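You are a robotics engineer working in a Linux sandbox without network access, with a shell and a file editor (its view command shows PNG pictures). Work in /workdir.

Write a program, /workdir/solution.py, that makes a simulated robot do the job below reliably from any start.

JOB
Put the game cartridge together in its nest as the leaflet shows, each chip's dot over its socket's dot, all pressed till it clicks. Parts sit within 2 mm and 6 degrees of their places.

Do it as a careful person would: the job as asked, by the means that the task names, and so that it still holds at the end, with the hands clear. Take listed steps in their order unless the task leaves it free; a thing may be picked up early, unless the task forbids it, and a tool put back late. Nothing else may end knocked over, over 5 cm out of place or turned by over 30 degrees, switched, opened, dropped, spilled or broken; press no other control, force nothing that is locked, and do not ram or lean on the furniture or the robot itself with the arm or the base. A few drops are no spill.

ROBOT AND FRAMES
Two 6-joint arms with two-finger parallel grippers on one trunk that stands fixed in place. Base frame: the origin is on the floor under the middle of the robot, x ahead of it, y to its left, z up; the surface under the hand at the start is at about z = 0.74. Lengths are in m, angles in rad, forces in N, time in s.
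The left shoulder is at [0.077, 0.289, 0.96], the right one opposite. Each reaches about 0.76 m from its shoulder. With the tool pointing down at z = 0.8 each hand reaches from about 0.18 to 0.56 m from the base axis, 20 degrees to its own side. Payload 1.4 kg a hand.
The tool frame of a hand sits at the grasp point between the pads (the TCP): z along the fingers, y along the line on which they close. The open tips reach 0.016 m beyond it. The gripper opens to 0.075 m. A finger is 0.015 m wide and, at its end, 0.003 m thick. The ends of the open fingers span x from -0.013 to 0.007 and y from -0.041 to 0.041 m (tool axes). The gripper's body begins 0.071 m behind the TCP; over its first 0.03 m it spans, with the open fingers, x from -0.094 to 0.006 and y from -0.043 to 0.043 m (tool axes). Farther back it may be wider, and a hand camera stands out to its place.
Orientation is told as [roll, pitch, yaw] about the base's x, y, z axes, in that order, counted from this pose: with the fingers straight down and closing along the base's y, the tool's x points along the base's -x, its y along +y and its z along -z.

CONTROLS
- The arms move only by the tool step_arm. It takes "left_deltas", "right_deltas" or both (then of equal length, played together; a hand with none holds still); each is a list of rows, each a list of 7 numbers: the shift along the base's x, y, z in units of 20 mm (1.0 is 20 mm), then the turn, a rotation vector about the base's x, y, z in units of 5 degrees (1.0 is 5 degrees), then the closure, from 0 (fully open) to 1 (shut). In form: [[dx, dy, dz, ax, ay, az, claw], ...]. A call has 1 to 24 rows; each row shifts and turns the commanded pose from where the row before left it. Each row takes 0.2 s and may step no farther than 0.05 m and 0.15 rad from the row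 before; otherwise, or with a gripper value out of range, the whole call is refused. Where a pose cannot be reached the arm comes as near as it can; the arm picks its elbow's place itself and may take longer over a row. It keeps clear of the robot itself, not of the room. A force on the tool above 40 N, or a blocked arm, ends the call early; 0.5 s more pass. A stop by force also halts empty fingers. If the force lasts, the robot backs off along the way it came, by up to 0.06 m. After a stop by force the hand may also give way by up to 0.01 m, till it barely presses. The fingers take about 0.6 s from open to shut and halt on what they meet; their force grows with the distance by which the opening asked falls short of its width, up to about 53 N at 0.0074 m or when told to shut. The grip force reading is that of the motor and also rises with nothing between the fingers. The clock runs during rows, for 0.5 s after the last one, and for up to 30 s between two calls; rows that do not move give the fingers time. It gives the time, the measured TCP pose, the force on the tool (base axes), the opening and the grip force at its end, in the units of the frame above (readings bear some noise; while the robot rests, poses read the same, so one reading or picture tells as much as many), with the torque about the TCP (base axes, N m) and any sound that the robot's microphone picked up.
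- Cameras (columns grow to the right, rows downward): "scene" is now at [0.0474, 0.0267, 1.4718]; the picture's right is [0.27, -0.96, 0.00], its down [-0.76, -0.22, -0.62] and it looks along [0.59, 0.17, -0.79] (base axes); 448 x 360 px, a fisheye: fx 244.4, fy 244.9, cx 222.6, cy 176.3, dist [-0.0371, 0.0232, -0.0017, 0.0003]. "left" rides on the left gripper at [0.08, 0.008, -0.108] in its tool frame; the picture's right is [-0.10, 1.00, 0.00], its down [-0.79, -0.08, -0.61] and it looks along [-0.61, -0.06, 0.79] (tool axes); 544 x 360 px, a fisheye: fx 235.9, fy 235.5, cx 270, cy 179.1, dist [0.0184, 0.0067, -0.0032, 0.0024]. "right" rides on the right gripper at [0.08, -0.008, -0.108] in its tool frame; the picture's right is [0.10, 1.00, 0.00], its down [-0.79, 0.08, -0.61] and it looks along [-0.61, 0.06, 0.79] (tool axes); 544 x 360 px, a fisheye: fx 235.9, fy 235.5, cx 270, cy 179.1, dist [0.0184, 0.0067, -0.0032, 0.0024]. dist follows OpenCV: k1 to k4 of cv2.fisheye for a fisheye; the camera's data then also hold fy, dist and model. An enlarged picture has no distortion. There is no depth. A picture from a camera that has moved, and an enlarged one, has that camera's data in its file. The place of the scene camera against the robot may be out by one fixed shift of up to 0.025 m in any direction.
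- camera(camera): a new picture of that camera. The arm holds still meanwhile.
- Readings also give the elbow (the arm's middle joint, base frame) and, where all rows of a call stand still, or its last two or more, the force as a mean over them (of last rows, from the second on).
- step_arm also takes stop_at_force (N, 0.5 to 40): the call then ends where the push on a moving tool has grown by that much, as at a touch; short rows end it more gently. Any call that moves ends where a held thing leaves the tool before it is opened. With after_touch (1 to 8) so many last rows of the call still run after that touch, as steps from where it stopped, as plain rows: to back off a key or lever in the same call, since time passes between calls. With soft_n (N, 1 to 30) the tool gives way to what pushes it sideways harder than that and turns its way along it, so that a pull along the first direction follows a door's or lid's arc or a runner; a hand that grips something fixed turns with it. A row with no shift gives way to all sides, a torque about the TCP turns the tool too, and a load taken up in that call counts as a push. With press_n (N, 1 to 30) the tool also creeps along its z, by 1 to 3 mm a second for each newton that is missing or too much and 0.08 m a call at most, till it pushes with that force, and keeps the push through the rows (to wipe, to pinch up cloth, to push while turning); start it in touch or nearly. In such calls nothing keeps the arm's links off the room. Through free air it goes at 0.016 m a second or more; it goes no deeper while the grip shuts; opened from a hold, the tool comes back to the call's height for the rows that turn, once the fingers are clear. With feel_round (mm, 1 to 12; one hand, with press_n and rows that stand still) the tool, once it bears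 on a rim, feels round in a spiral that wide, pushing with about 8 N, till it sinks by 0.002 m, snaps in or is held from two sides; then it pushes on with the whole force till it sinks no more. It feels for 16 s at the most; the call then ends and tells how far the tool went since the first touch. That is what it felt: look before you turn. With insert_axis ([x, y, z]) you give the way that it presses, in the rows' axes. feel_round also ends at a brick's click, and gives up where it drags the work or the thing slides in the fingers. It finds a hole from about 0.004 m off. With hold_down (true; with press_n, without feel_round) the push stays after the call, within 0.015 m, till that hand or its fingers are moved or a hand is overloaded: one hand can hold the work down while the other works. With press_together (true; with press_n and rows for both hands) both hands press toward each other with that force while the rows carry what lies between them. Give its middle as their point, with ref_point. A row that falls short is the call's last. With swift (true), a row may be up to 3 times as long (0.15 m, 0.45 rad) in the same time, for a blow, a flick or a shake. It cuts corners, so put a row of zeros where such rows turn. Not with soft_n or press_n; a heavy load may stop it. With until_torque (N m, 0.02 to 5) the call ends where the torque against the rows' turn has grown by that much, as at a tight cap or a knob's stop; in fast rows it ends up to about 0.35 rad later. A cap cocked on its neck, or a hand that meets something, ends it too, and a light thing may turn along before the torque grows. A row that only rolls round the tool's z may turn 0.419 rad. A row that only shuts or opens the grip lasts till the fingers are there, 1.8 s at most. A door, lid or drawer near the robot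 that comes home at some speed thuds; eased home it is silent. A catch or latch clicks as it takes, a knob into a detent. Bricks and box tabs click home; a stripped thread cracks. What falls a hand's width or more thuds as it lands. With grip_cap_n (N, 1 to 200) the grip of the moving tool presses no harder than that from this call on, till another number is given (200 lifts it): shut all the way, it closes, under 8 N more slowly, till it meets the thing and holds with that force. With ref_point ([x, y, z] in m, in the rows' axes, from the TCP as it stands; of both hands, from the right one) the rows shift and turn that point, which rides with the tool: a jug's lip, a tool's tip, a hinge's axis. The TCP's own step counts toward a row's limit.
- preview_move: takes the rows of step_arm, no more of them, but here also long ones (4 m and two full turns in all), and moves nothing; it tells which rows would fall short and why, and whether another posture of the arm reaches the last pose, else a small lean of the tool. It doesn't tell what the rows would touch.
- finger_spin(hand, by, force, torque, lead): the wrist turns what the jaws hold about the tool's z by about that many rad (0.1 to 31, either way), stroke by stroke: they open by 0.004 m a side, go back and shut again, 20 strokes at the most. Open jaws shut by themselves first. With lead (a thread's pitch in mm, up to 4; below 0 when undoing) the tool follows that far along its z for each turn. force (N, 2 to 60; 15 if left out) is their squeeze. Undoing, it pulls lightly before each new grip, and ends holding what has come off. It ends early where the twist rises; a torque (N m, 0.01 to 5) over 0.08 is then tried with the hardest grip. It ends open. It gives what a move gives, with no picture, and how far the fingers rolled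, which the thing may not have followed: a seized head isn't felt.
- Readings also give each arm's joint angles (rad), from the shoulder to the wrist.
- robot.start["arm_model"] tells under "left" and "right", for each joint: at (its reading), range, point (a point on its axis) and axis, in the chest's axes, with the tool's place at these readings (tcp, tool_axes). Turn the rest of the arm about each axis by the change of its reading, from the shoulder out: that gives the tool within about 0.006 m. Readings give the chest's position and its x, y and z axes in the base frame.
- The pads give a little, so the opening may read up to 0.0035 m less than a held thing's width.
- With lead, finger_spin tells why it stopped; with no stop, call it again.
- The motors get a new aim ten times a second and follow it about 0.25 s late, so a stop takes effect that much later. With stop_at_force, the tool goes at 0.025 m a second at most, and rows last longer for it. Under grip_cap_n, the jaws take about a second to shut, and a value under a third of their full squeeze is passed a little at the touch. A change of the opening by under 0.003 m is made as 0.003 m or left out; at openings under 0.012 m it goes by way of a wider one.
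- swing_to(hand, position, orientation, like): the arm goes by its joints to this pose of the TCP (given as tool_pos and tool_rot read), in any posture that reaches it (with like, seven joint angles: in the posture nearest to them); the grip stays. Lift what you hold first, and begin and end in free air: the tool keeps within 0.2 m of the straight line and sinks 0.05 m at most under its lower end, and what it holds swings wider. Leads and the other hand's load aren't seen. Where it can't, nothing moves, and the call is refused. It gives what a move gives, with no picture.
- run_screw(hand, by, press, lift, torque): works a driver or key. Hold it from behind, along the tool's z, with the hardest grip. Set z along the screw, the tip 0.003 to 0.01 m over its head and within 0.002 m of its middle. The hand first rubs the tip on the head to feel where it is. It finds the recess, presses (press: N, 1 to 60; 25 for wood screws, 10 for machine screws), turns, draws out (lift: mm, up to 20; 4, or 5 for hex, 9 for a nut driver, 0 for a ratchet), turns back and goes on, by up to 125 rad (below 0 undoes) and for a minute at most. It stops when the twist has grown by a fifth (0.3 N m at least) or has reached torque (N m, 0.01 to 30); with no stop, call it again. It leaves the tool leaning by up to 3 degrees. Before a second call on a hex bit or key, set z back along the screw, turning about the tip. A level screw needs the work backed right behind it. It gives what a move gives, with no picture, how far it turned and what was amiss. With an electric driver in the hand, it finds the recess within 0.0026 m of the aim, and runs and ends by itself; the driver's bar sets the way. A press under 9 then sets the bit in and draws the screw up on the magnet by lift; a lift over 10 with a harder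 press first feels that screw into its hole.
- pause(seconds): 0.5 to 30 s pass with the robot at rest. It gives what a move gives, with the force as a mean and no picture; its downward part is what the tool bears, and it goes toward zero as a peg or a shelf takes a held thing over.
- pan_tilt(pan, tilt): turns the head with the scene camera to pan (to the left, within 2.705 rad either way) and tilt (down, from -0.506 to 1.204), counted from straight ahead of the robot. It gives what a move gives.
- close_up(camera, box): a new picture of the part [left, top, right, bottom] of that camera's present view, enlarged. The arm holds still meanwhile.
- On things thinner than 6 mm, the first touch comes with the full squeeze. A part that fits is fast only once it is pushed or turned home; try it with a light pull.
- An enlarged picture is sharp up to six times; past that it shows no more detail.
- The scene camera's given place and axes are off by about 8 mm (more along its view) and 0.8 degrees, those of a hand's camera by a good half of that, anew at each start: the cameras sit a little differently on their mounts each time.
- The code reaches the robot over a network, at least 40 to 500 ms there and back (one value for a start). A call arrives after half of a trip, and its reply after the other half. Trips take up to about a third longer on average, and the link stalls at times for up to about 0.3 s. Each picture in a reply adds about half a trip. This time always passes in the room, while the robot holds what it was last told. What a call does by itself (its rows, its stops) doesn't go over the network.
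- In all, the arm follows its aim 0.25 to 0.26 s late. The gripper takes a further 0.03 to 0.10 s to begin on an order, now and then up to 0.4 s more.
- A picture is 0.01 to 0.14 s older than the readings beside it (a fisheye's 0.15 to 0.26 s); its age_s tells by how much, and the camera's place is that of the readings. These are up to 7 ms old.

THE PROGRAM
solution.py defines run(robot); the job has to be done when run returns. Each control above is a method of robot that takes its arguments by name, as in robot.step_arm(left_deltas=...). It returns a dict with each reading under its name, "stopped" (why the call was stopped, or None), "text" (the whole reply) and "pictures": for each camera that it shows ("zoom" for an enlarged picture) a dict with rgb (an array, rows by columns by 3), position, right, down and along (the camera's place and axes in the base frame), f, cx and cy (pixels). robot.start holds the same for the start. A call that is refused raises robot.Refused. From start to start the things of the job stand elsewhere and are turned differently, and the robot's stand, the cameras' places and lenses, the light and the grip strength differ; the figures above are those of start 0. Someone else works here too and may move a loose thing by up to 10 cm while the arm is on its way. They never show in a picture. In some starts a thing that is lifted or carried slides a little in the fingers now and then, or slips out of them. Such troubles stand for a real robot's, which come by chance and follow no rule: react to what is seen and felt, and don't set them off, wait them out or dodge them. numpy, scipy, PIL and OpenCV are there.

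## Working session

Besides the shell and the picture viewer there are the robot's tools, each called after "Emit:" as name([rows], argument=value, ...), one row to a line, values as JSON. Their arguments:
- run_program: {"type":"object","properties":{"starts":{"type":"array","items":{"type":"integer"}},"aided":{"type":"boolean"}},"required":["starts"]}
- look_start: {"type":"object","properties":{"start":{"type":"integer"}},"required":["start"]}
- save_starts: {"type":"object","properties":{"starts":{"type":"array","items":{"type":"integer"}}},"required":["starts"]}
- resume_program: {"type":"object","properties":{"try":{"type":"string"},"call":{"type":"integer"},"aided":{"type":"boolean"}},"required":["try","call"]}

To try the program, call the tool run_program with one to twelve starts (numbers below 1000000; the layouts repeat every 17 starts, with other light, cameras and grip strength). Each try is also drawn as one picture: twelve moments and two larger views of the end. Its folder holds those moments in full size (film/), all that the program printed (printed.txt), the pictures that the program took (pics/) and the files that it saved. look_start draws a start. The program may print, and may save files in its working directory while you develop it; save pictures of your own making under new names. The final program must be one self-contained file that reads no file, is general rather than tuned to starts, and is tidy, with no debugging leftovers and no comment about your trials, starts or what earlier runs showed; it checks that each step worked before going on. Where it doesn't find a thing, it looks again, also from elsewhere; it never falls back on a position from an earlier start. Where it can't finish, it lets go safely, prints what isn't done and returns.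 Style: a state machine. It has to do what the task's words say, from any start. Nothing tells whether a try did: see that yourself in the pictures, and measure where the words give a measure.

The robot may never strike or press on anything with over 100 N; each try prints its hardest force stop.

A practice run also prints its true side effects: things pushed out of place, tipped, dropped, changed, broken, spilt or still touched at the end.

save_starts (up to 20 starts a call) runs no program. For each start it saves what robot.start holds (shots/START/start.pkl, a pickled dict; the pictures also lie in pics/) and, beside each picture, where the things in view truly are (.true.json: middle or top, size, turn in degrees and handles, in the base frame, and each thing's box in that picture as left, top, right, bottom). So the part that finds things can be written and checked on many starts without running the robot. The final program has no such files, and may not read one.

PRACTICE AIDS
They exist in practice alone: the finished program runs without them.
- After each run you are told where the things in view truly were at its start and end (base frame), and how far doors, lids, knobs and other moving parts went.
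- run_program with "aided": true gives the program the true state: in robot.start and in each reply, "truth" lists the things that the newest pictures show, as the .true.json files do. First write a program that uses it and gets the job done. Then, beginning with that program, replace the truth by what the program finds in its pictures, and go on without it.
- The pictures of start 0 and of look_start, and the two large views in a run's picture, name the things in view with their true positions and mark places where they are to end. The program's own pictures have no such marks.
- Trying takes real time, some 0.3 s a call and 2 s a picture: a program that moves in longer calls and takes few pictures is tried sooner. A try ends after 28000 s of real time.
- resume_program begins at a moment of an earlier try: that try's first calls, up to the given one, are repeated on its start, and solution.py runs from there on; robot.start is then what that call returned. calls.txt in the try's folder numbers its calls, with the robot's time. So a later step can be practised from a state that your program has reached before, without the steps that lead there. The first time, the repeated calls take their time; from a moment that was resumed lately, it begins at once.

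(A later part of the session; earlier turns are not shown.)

```bash
cd /workdir; cat t3.py; cat t4.py | head -30
```

```text
import json,pickle,time,sys,numpy as np
import core as S
from core import *
S.note=lambda *a:0
NEST=dict(enumerate([(360,10),(360,110),(460,10),(460,-40),(510,-90),(510,10),(410,60),(360,60),(460,110),(460,60),(410,110),(460,10),(360,-40),(510,-90),(510,60),(410,60),(460,10)]))
for k in (eval('np.r_['+sys.argv[1]+']') if len(sys.argv)>1 else range(17)):
    s=pickle.load(open(f'shots/{k}/start.pkl','rb'))
    T={t['name']:t for t in json.load(open(f'shots/{k}/pics/000_scene.true.json'))['things']}
    N=NEST[k]
    class R: start=s
    b=Bench(R());pl=Planner(b)
    for a in b.arms:a.base=inverse(level(*N,748))
    for p,y,nm in zip(b.parts,(180,0,180,90,0,0),('cartridge board','game chip','save chip','lock chip','coin cell','tin shield')): p.pose=level(*p.likely_at,T[nm]['yaw']+90+(90 if nm=='lock chip' else 0) if nm in T else y)
    f=T.get('cartridge front shell');b.parts[6].pose=level(f['centre'][0]*1e3-N[0],f['centre'][1]*1e3-N[1],0,f['yaw']+90) if f else level(-110,0,0,40)
    out=f'{k} {N} ';t=time.time()
    for p in b.parts:
        seat=b.seat_of(p)
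        out+=' | '+p.name[:2]
        for _ in range(4):
            try: g,a,e,done=pl.route(p,raised(seat,p.catch))
            except Trouble as x: out+=' FAIL';break
            out+=f" {g.arm.side[0]}{g.width:.0f}:{yaw_of(a@g.tips):.0f}>{yaw_of(e@g.tips):.0f}p{np.degrees(np.arcsin(-g.tips[2,0])):.0f}"+(f'/{pl.room(raised(e@g.tips,.7),g.width,p,.3):.0f}' if done else f'@{e[0,3]:.0f},{e[1,3]:.0f}');p.pose=e
            if done:break
        p.pose=seat
    print(out,round(time.time()-t),flush=True)
import json,pickle,time,sys,numpy as np
import core as S
from core import *
S.note=lambda *a:0
NEST=dict(enumerate([(360,10),(360,110),(460,10),(460,-40),(510,-90),(510,10),(410,60),(360,60),(460,110),(460,60),(410,110),(460,10),(360,-40),(510,-90),(510,60),(410,60),(460,10)]))
k=int(sys.argv[1]);idx=int(sys.argv[2])
s=pickle.load(open(f'shots/{k}/start.pkl','rb'))
T={t['name']:t for t in json.load(open(f'shots/{k}/pics/000_scene.true.json'))['things']}
N=NEST[k]
class R: start=s
b=Bench(R());pl=Planner(b)
for a in b.arms:a.base=inverse(level(*N,748))
for p,y,nm in zip(b.parts,(180,0,180,90,0,0),('cartridge board','game chip','save chip','lock chip','coin cell','tin shield')): p.pose=level(*p.likely_at,T[nm]['yaw']+90+(90 if nm=='lock chip' else 0) if nm in T else y)
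f=T.get('cartridge front shell');b.parts[6].pose=level(f['centre'][0]*1e3-N[0],f['centre'][1]*1e3-N[1],0,f['yaw']+90) if f else level(-110,0,0,40)
for p in b.parts[:idx]: p.pose=b.seat_of(p)
p=b.parts[idx];seat=raised(b.seat_of(p),p.catch)
print(p.pose[:3,3],yaw_of(p.pose))
for g in pl.grips(p):
    out=[]
    for place in p.pose,seat:
        fr=np.array([place@level(0,0,0,360*j/p.turns)@g.tips for j in range(p.turns)])
        st=pl.strain(g.arm,fr);cr=pl.crowding(fr,g.width+3.5,p)
        j=np.argmin(st+np.minimum(cr,50))
        out+=[yaw_of(fr[j]),st[j],cr[j]]
    if np.isfinite(out[1]) or np.isfinite(out[4]): print(g.arm.side[0],round(g.width),'p%.0f'%np.degrees(np.arcsin(-g.tips[2,0])),'off%.0f'%g.tips[1,3],np.round(out,1))
```

```bash
cd /workdir && wc -l src/*.py && cat src/a_geometry.py src/b_shapes.py
```

```text
   83 src/a_geometry.py
  217 src/b_shapes.py
  171 src/c_vision.py
  307 src/d_arm.py
  330 src/e_bench.py
  200 src/f_plan.py
  293 src/g_skills.py
  207 src/h_job.py
 1808 total
"""Puts the game cartridge together in its nest.

Lengths are in mm and angles in rad unless a name says otherwise. Poses are 4 x 4
matrices in the tray's frame: its origin is on the mat under the middle of the nest,
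x points to the leaflet and z up. A hand's pose is that of the middle of its fingertips.
"""
import itertools

import cv2
import numpy as np

# ---------------------------------------------------------------- rigid geometry

DEG = np.pi / 180
DOWN = np.diag([-1.0, 1.0, -1.0])


def rotation(vector):
    return cv2.Rodrigues(np.array(vector, float))[0]


def rotation_vector(matrix):
    axis = np.array([matrix[2, 1] - matrix[1, 2], matrix[0, 2] - matrix[2, 0],
                     matrix[1, 0] - matrix[0, 1]]) / 2
    sine, cosine = np.linalg.norm(axis), (np.trace(matrix) - 1) / 2
    if cosine < -0.99:
        return cv2.Rodrigues(np.ascontiguousarray(matrix))[0].ravel()
    return axis if sine < 1e-9 else axis * np.arctan2(sine, cosine) / sine


def pose(point=(0, 0, 0), axes=np.eye(3)):
    result = np.eye(4)
    result[:3, :3], result[:3, 3] = axes, point
    return result


def level(x, y, z, yaw_deg=0.0):
    return pose((x, y, z), rotation((0, 0, yaw_deg * DEG)))


def hand_pose(point, yaw_deg, pitch_deg):
    """Fingers down; a positive pitch leans their tips away from the hand's camera."""
    return level(*point, yaw_deg) @ pose(axes=rotation((0, -pitch_deg * DEG, 0)) @ DOWN)


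def inverse(frame):
    return pose(-frame[:3, :3].T @ frame[:3, 3], frame[:3, :3].T)


def carry(frame, points):
    return np.asarray(points) @ frame[:3, :3].T + frame[:3, 3]


def raised(frame, height):
    return pose((0, 0, height)) @ frame


def twist(step, centre):
    """The motion that shifts by step[:3] and turns by step[3:] about the centre."""
    axes = rotation(step[3:])
    return pose(centre - axes @ centre + step[:3], axes)


def gap(goal, frame):
    """The shift and turn that take a frame to its goal."""
    return np.r_[goal[:3, 3] - frame[:3, 3], rotation_vector(goal[:3, :3] @ frame[:3, :3].T)]


def yaw_of(frame):
    return np.arctan2(-frame[0, 1], frame[1, 1]) / DEG


def tilt_of(frame):
    return np.arccos(np.clip(frame[2, 2], -1, 1)) / DEG


def spread(shift, turn_deg, axes=np.eye(3)):
    """The covariance of a pose, from its standard deviations along the given axes."""
    both = np.kron(np.eye(2), axes)
    deviations = np.r_[np.ones(3) * shift, np.ones(3) * turn_deg * DEG]
    return both @ np.diag(deviations ** 2) @ both.T


# ---------------------------------------------------------------- what the things look like

class Shape:
    """Points on a thing's visible edges, and boxes that fill its body.

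    An edge's shade is 1 where its left side (the inside of an outline) is the brighter
    one, -1 where it is the darker one and 0 where the light decides.
    """

    def __init__(self, spacing=1.5):
        self.spacing = spacing
        self.points, self.tangents = np.zeros((0, 3)), np.zeros((0, 3))
        self.shades, self.boxes = np.zeros(0), np.zeros((0, 2, 3))

    def add(self, points, tangents, shade):
        self.points = np.vstack([self.points, points])
        self.tangents = np.vstack([self.tangents, np.broadcast_to(tangents, points.shape)])
        self.shades = np.r_[self.shades, np.broadcast_to(shade, len(points))]

    def line(self, start, end, shade=0, margin=0.7):
        span = np.subtract(end, start, dtype=float)
        length = np.linalg.norm(span)
        count = max(1, round((length - 2 * margin) / self.spacing))
        along = margin + (length - 2 * margin) * (np.arange(count) + 0.5) / count
        self.add(start + np.outer(along, span / length), span / length, shade)

    def path(self, corners, z, shade=0, margin=0.7):
        for start, end in zip(corners, corners[1:]):
            self.line((*start, z), (*end, z), shade, margin)

    def rectangle(self, x, y, width, length, z, shade=0, margin=0.7):
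        signs = (1, -1), (1, 1), (-1, 1), (-1, -1), (1, -1)
        self.path([(x + a * width / 2, y + b * length / 2) for a, b in signs], z, shade, margin)

    def circle(self, x, y, radius, z, shade=0, least=14):
        count = max(least, round(2 * np.pi * radius / self.spacing))
        angle = np.arange(count) * 2 * np.pi / count
        cos, sin, zero = np.cos(angle), np.sin(angle), np.zeros(count)
        self.add(np.c_[x + radius * cos, y + radius * sin, z + zero], np.c_[-sin, cos, zero], shade)

    def box(self, x, y, width, length, bottom, top):
        corners = [(x - width / 2, y - length / 2, bottom), (x + width / 2, y + length / 2, top)]
        self.boxes = np.concatenate([self.boxes, [corners]])

    def include(self, other, frame=np.eye(4), chosen=slice(None)):
        self.add(carry(frame, other.points[chosen]), other.tangents[chosen] @ frame[:3, :3].T,
                 other.shades[chosen])
        return self


PEGS = (18, 34), (0, -40)


def back_shape():
    shape = Shape(2.0)
    shape.path([(-29, 50), (-29, -50), (29, -50), (29, 50)], 13.8)
    shape.path([(-26.5, 50), (-26.5, -47.5), (26.5, -47.5), (26.5, 50)], 13.8, -1)
    shape.line((26, 50, 8.1), (-26, 50, 8.1), -1)
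    shape.box(0, -48.75, 58, 2.5, 5.75, 13.8)
    for side in -1, 1:
        shape.box(side * 27.75, 0, 2.5, 100, 5.75, 13.8)
    for y, left, right in (34, -26, 13), (-3, -26, 26), (-40, -26, -5), (-40, 5, 26):
        shape.line((left, y - 1.57, 11.5), (right, y - 1.57, 11.5), 1)
        shape.line((right, y + 1.57, 11.5), (left, y + 1.57, 11.5), 1)
    for x, y in PEGS:
        shape.circle(x, y, 4.56, 11.5, 1)
        shape.box(x, y, 3.5, 3.5, 11.5, 16.5)
    return shape


def nest_shape():
    shape = Shape(2.0)
    shape.rectangle(0, 0, 85.7, 127.65, 5.75, 1, 5)
    shape.box(0, 0, 85, 127, 0, 5.75)
    top = [(31.5, 52.5), (31.5, 37.9), (36.07, 37.9), (36.07, 57.1), (16.9, 57.1), (16.9, 52.5), (31.5, 52.5)]
    for a, b in itertools.product((-1, 1), repeat=2):
        shape.path([(a * x, b * y) for x, y in top], 18.05, margin=0.5)
        shape.path([(a * 29.06, b * 37.9), (a * 29.06, b * 50.2), (a * 16.9, b * 50.2)], 15.8)
        shape.box(a * 33.78, b * 47.5, 4.57, 19.2, 5.75, 18.05)
        shape.box(a * 26.48, b * 54.8, 19.17, 4.6, 5.75, 18.05)
    return shape


PADS = (50, -125, 10.2), (-20, -125, 10.2), (-90, -125, 10.2)
BOARD_FOAM, CELL_POST, SHIELD_BLOCK = (35, 140, 12), (15, -190, 9), (-55, -190, 8)
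MAT_HEIGHT, TABLE = 748.0, -8.0
MAT_LOW, MAT_HIGH = np.array([-185, -240]), np.array([115, 240])
LEAFLET_FOOT, LEAFLET_LEAN = 120, 0.5


def tray_shape():
    """All that is fixed on the tray: the nest, the parts' holders and the job ticket."""
    shape = nest_shape()
    for x, y, top in PADS:
        shape.rectangle(x, y, 29.86, 51.93, 10, 0, 2)
        shape.rectangle(x, y, 29.86, 51.93, 0.2, -1, 2)
        shape.box(x, y, 29.7, 51.8, 0, top)
    for (x, y, top), size in (BOARD_FOAM, (30, 70)), (CELL_POST, (9, 9)), (SHIELD_BLOCK, (12, 26)):
        shape.box(x, y, *size, 0, top)
    shape.box(110, 190, 12, 80, 0, 46)
    return shape


def mat_shape(eye):
    """The mat's free edges. From outside, the tray's dark side shows beyond them."""
    shape = Shape(4.0)
    (near, right), (far, left) = MAT_LOW + 0.8, MAT_HIGH - 0.8
    for start, end, outside in (((far, left), (near, left), eye[1] > left), ((near, left), (near, right), eye[0] < near),
                                ((near, right), (far, right), eye[1] < right)):
        shape.path([start, end], 0, int(outside), 10)
    return shape


def board_shape():
    shape = Shape(2.0)
    shape.rectangle(0, 0, 50.6, 89.7, 1.6, 0, 2.5)
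    shape.box(0, 0, 50.6, 89.7, 0, 1.6)
    shape.line((-23.5, 38.57, 1.6), (23.5, 38.57, 1.6), 1)
    for x, y in PEGS:
        shape.circle(x, y, 3.81, 1.6)
        shape.circle(x, y, 2.76, 1.6, -1)
    for x, y, width, length in (13.5, 8, 20.09, 42.68), (-13.5, 13, 20.09, 32.54), (-13, -11.5, 22.36, 12.45):
        shape.rectangle(x, y, width, length, 6.07, 0, 2)
        shape.box(x, y, width, length, 1.6, 6.07)
    for side in -1, 1:
        shape.rectangle(13.5 + side * 7.62, 8, 1.64, 39.78, 6.07, -1, 0.6)
        shape.rectangle(-13.5 + side * 7.62, 13, 1.64, 29.6, 6.07, -1, 0.6)
        shape.rectangle(-13, -11.5 + side * 3.81, 19.46, 1.64, 6.07, -1, 0.6)
    for x, y in (13.5, 26.73), (-13.5, 26.65), (-21.56, -11.5):
        shape.circle(x, y, 1.88, 6.14, 1)
    shape.circle(13, -28, 11.62, 2.77)
    shape.rectangle(13, -28, 3.19, 12.18, 2.82, 1, 0.5)
    for a, b in itertools.product((-1, 1), repeat=2):
        shape.box(13 + a * 9, -28 + b * 9, 3.6, 3.6, 1.6, 6.1)
    shape.rectangle(-14, -30.5, 15.08, 17.07, 3.76, 0, 1.2)
    shape.box(-14, -30.5, 15.08, 17.07, 1.6, 3.76)
    shape.rectangle(-14, -30.5, 9.09, 9.09, 5.05, -1)
    shape.box(-14, -30.5, 9.09, 9.09, 1.6, 5.05)
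    return shape


CHIP_HEIGHT = 7.3


def chip_shape(width, length, pins, pin_reach, dot, label_length=None):
    """A chip standing on its pins, with its dot toward +y."""
    shape = Shape(1.2)
    shape.rectangle(0, 0, width, length, CHIP_HEIGHT)
    shape.box(0, 0, width, length, 3.5, CHIP_HEIGHT)
    shape.circle(0, dot, 1.88, CHIP_HEIGHT, 1, least=48)
    if label_length:
        shape.rectangle(0, -2.5, 11.13, label_length, CHIP_HEIGHT, 1)
    shoulder = CHIP_HEIGHT - 1.8
    for side, y in itertools.product((-1, 1), (np.arange(pins) - (pins - 1) / 2) * 2.54):
        shape.add(np.array([[side * pin_reach, y, shoulder]]), (0, side, 0), 1)
        for end in -1, 1:
            shape.add(np.array([[side * (pin_reach - 0.4), y + end * 0.775, shoulder]]), (-end, 0, 0), 1)
    return shape


def cell_shape():
    shape = Shape(0.8)
    shape.circle(0, 0, 9.7, 3.1)
    shape.box(0, 0, 18, 8, 0, 3.1)
    shape.box(0, 0, 8, 18, 0, 3.1)
    shape.box(0, 0, 13.6, 13.6, 0, 3.1)
    return shape


def shield_shape():
    shape = Shape(0.8)
    shape.rectangle(0, 0, 18.1, 20.05, 5.1, 0, 1.2)
    shape.box(0, 0, 18.1, 20.05, 0, 5.1)
    return shape


def front_shape():
    shape = Shape(2.0)
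    shape.rectangle(0, 0, 58, 100, 12, 0, 2)
    shape.box(0, 0, 58, 100, 0, 12)
    shape.rectangle(0, 7.9, 46.08, 66.2, 12)
    shape.circle(14.55, -13.35, 4.05, 12, 1)
    shape.path([(0, -25.2), (-5.5, -13.3), (9.3, 1.25), (-7.3, 17.2), (3.8, 27.8), (-9.1, 41)], 12, 1)
    return shape


FINGER_FRONT = 6.4
PAD_HALF_WIDTH, PAD_REACH = 7.2, 2.0


def finger_section(height):
    """A finger's back edge, inner face and outer face at this height above its tip."""
    return -6.44 - 0.842 * height, 0.03 * height - 0.16, max(2.8 + 0.173 * height, 0.412 * height - 3.62)


def finger_corners(side, opening, heights):
    corners = []
    for height in heights:
        back, inner, outer = finger_section(height)
        corners += [(x, side * (opening / 2 + y), -height)
                    for x, y in ((FINGER_FRONT, inner), (FINGER_FRONT, outer), (back, inner), (back, inner + 2.8))]
    return np.array(corners)


def fingers_shape(opening):
    """The outline of both fingers as their own camera sees it."""
    shape = Shape(0.7)
    for side in -1, 1:
        for low, high in (2, 26), (31, 50):
            shape.line(*finger_corners(side, opening, (low, high))[[1, 5]], side, 0)
        shape.line(*finger_corners(side, opening, (2, 35))[[2, 6]], -side, 0)
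        inner, end = side * (opening / 2 - 0.16), side * (opening / 2 + 1.9)
        shape.line((4.4, inner, -0.1), (-2.1, inner, -0.1), -side, 0)
        shape.add(np.array([(6.2, end + y, -0.1) for y in np.linspace(-0.3, 0.3, 6)]), (0, 1, 0), 1)
    return shape
```

```bash
cd /workdir && cat src/c_vision.py
```

```text
# ---------------------------------------------------------------- fitting shapes to pictures

def camera_pose(picture):
    left, _, right = np.linalg.svd(np.c_[picture["right"], picture["down"], picture["along"]])
    return pose(1000 * np.array(picture["position"]), left @ right)


def slopes(image, blur):
    smooth = cv2.GaussianBlur(image.astype(np.float32), (0, 0), blur)
    return cv2.Sobel(smooth, -1, 1, 0) / 8, cv2.Sobel(smooth, -1, 0, 1) / 8


def sample(image, pixels, method=cv2.INTER_LINEAR):
    return cv2.remap(image, pixels.astype(np.float32), None, method, borderMode=cv2.BORDER_REPLICATE)


class Fit:
    """The motion that lays a shape on a picture, and how well it then agrees with it."""

    def __init__(self, motion, information, matched, seen):
        self.motion, self.information, self.matched, self.seen = motion, information, matched, seen
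        self.quality = matched / max(seen, 20)


class View:
    """An enlarged picture, with the pose of its camera."""

    DIRECTIONS = 16

    def __init__(self, picture, camera):
        self.rgb, self.camera = picture["rgb"], camera
        self.focal, self.middle = picture["f"], np.array([picture["cx"], picture["cy"]])
        self.registered = False
        self.covered = np.zeros(self.rgb.shape[:2], np.uint8)
        self.slopes = {blur: slopes(self.rgb, blur) for blur in (1.0, 1.6)}

    def project(self, points):
        local = (points - self.camera[:3, 3]) @ self.camera[:3, :3]
        return local[..., :2] / np.maximum(local[..., 2:], 1) * self.focal + self.middle

    def cover(self, corners, margin=3):
        """Leaves out the part of the picture that a convex body hides."""
        hull = cv2.convexHull(np.round(self.project(corners)).astype(np.int32))
        cv2.fillConvexPoly(self.covered, hull, 1)
        cv2.polylines(self.covered, [hull], True, 1, 2 * margin)

    def clear(self, pixels):
        size = np.array(self.rgb.shape[1::-1])
        held = np.clip(pixels, 0, size - 1).astype(int)
        inside = ((pixels > 4) & (pixels < size - 5)).all(-1)
        return inside & (self.covered[held[..., 1], held[..., 0]] == 0)

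    def unhidden(self, shape, frame, solids):
        """The edges of a shape that none of the solids, (shape, pose) pairs, hides."""
        points = carry(frame, shape.points)
        seen = np.ones(len(points), bool)
        for solid, place in solids:
            starts = carry(inverse(place), points)[:, None]
            rays = carry(inverse(place), self.camera[:3, 3]) - starts + 1e-9
            low, high = (solid.boxes[:, 0] + 0.1 - starts) / rays, (solid.boxes[:, 1] - 0.1 - starts) / rays
            enter, leave = np.minimum(low, high).max(2), np.maximum(low, high).min(2)
            seen &= ~(leave > np.maximum(enter, 0) + 1e-3).any(1)
        return Shape().include(shape, frame, seen)

    def find_edges(self, points, tangents, shades, reach):
        """For each point, the picture's edge nearest to it, sought across its direction."""
        pixels = self.project(points)
        along = self.project(points + 0.1 * tangents) - pixels
        normals = np.c_[along[:, 1], -along[:, 0]] / (np.linalg.norm(along, axis=1)[:, None] + 1e-9)
        offsets = np.arange(-reach - 1, reach + 1.01, 0.5)
        grid = pixels[:, None] + offsets[:, None] * normals[:, None]
        dx, dy = (sample(s, grid, cv2.INTER_CUBIC) for s in self.slopes[1.0 if reach < 6 else 1.6])
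        nx, ny = normals[:, None, :1], normals[:, None, 1:]
        across, askew = dx * nx + dy * ny, dx * ny - dy * nx
        strength = np.sqrt((across ** 2).mean(2))
        before, here, after = strength[:, :-2], strength[:, 1:-1], strength[:, 2:]
        fitting = (across.sum(2) * shades[:, None] >= 0) & (strength > 1.5 * np.sqrt((askew ** 2).mean(2)))
        peaks = (here >= before) & (here > after) & (here > 1.2) & fitting[:, 1:-1]
        merit = peaks * np.sqrt(here) * np.exp(-0.5 * (offsets[1:-1] / (0.6 * reach)) ** 2)
        best = np.arange(len(points)), merit.argmax(1)
        bend = before[best] - 2 * here[best] + after[best] - 1e-9
        offset = offsets[1:-1][best[1]] + np.clip(0.25 * (before[best] - after[best]) / bend, -0.5, 0.5)
        found = pixels + offset[:, None] * normals
        seen = self.clear(pixels)
        weights = here[best] / (here[best] + 4) * (merit[best] > 0) * seen * self.clear(found)
        return found, normals, weights, seen

    def fit(self, edges, centre, doubt, guess=np.eye(4), reaches=(7, 5, 4, 3, 2, 2)):
        """Moves the edges about the centre, within the doubt (a covariance), onto the picture's."""
        if len(edges.points) < 10:
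            return Fit(guess, np.zeros((6, 6)), 0, 0)
        prior, motion, axes = np.linalg.inv(doubt), guess, self.camera[:3, :3]
        for reach in reaches:
            found, normals, weights, seen = self.find_edges(
                carry(motion, edges.points), edges.tangents @ motion[:3, :3].T, edges.shades, reach)
            for _ in range(3):
                points, pivot = carry(motion, edges.points), carry(motion, centre)
                local = (points - self.camera[:3, 3]) @ axes
                depth = np.maximum(local[:, 2:], 1)
                errors = ((self.project(points) - found) * normals).sum(1)
                push = np.c_[normals, -(normals * local[:, :2] / depth).sum(1)] * self.focal / depth @ axes.T
                jacobian = np.c_[push, np.cross(points - pivot, push)]
                trust = weights / (1 + (errors / (0.3 * reach)) ** 2)
                information = jacobian.T @ (jacobian * trust[:, None])
                moved = np.r_[pivot - centre, rotation_vector(motion[:3, :3])]
                step = np.linalg.solve(information + prior, -jacobian.T @ (trust * errors) - prior @ moved)
                motion = twist(step, pivot) @ motion
        return Fit(motion, information, int(((np.abs(errors) < 1) & (weights > 0)).sum()), int(seen.sum()))

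    def edge_maps(self, corner, cells, cell):
        """Seen from above on the corner's level: the strength of edges, by direction and shade."""
        rows, columns = np.mgrid[0:cells[0], 0:cells[1]]
        pixels = self.project(corner + cell * np.dstack([rows, columns, 0 * rows]))
        footprint = cell * self.focal / np.linalg.norm(corner - self.camera[:3, 3])
        dy, dx = slopes(sample(cv2.GaussianBlur(self.rgb, (0, 0), 0.35 * footprint), pixels), 0.8)
        total = (dx ** 2 + dy ** 2).mean(2) + 1
        clear, widen, maps = self.clear(pixels), np.ones((3, 3), np.uint8), {}
        half = self.DIRECTIONS // 2
        for k in range(half):
            across = dx * np.float32(np.cos(k * np.pi / half)) + dy * np.float32(np.sin(k * np.pi / half))
            power = (across ** 2).mean(2)
            strength = np.sqrt(power) / (np.sqrt(power) + 4) * (power / total) ** 3
            rising = across.sum(2) > 0
            for keys, keep in ((((k, 0), (k + half, 0)), 1), (((k, 1), (k + half, -1)), rising),
                               (((k, -1), (k + half, 1)), ~rising)):
                layer = (strength * keep).astype(np.float32)
                layer = 0.5 * (layer + cv2.dilate(layer, widen))
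                layer = (layer - 0.7 * cv2.blur(layer, (11, 11))) * clear
                maps.update(dict.fromkeys(keys, layer))
        return maps

    def search(self, edges, guesses, reach, cell, count=3):
        """The best few of the guesses (motions of the edges), each also shifted level by up to reach."""
        if len(edges.points) < 10:
            return []
        chosen = np.linspace(0, len(edges.points) - 1, min(len(edges.points), 160)).astype(int)
        eye, plane = self.camera[:3, 3], np.median(edges.points[:, 2])

        def flatten(points):
            return (eye + (points - eye) * (plane - eye[2]) / (points[..., 2:] - eye[2]))[..., :2]

        points = np.array([carry(guess, edges.points[chosen]) for guess in guesses])
        tangents = np.array([edges.tangents[chosen] @ guess[:3, :3].T for guess in guesses])
        flat = flatten(points)
        along = flatten(points + 0.1 * tangents) - flat
        bins = np.round(np.arctan2(along[..., 0], -along[..., 1]) * self.DIRECTIONS / (2 * np.pi))
        bins = bins.astype(int) % self.DIRECTIONS
        steps = np.ceil(np.ones(2) * reach / cell).astype(int)
        origin = flat.min((0, 1))
        starts = np.round((flat - origin) / cell).astype(int)
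        size = 2 * steps + 1
        maps = self.edge_maps(np.r_[origin - steps * cell, plane], starts.max((0, 1)) + size, cell)
        ranked = []
        for guess, corners, directions, places in zip(guesses, starts, bins, points):
            score = np.zeros(size, np.float32)
            for (i, j), direction, shade in zip(corners, directions, edges.shades[chosen]):
                score += maps[direction, shade][i:i + size[0], j:j + size[1]]
            for _ in range(2):
                peak = np.array(np.unravel_index(score.argmax(), size))
                shift = np.r_[(peak - steps) * cell, 0]
                ranked.append((score.max(), pose(shift) @ guess, places + shift))
                cv2.circle(score, (int(peak[1]), int(peak[0])), 4, -1e3, -1)
        best = []
        for _, motion, places in sorted(ranked, key=lambda entry: -entry[0]):
            if all(np.linalg.norm(places - other, axis=1).mean() > 3 * cell for _, other in best):
                best.append((motion, places))
                if len(best) == count:
                    break
        return [motion for motion, _ in best]
```

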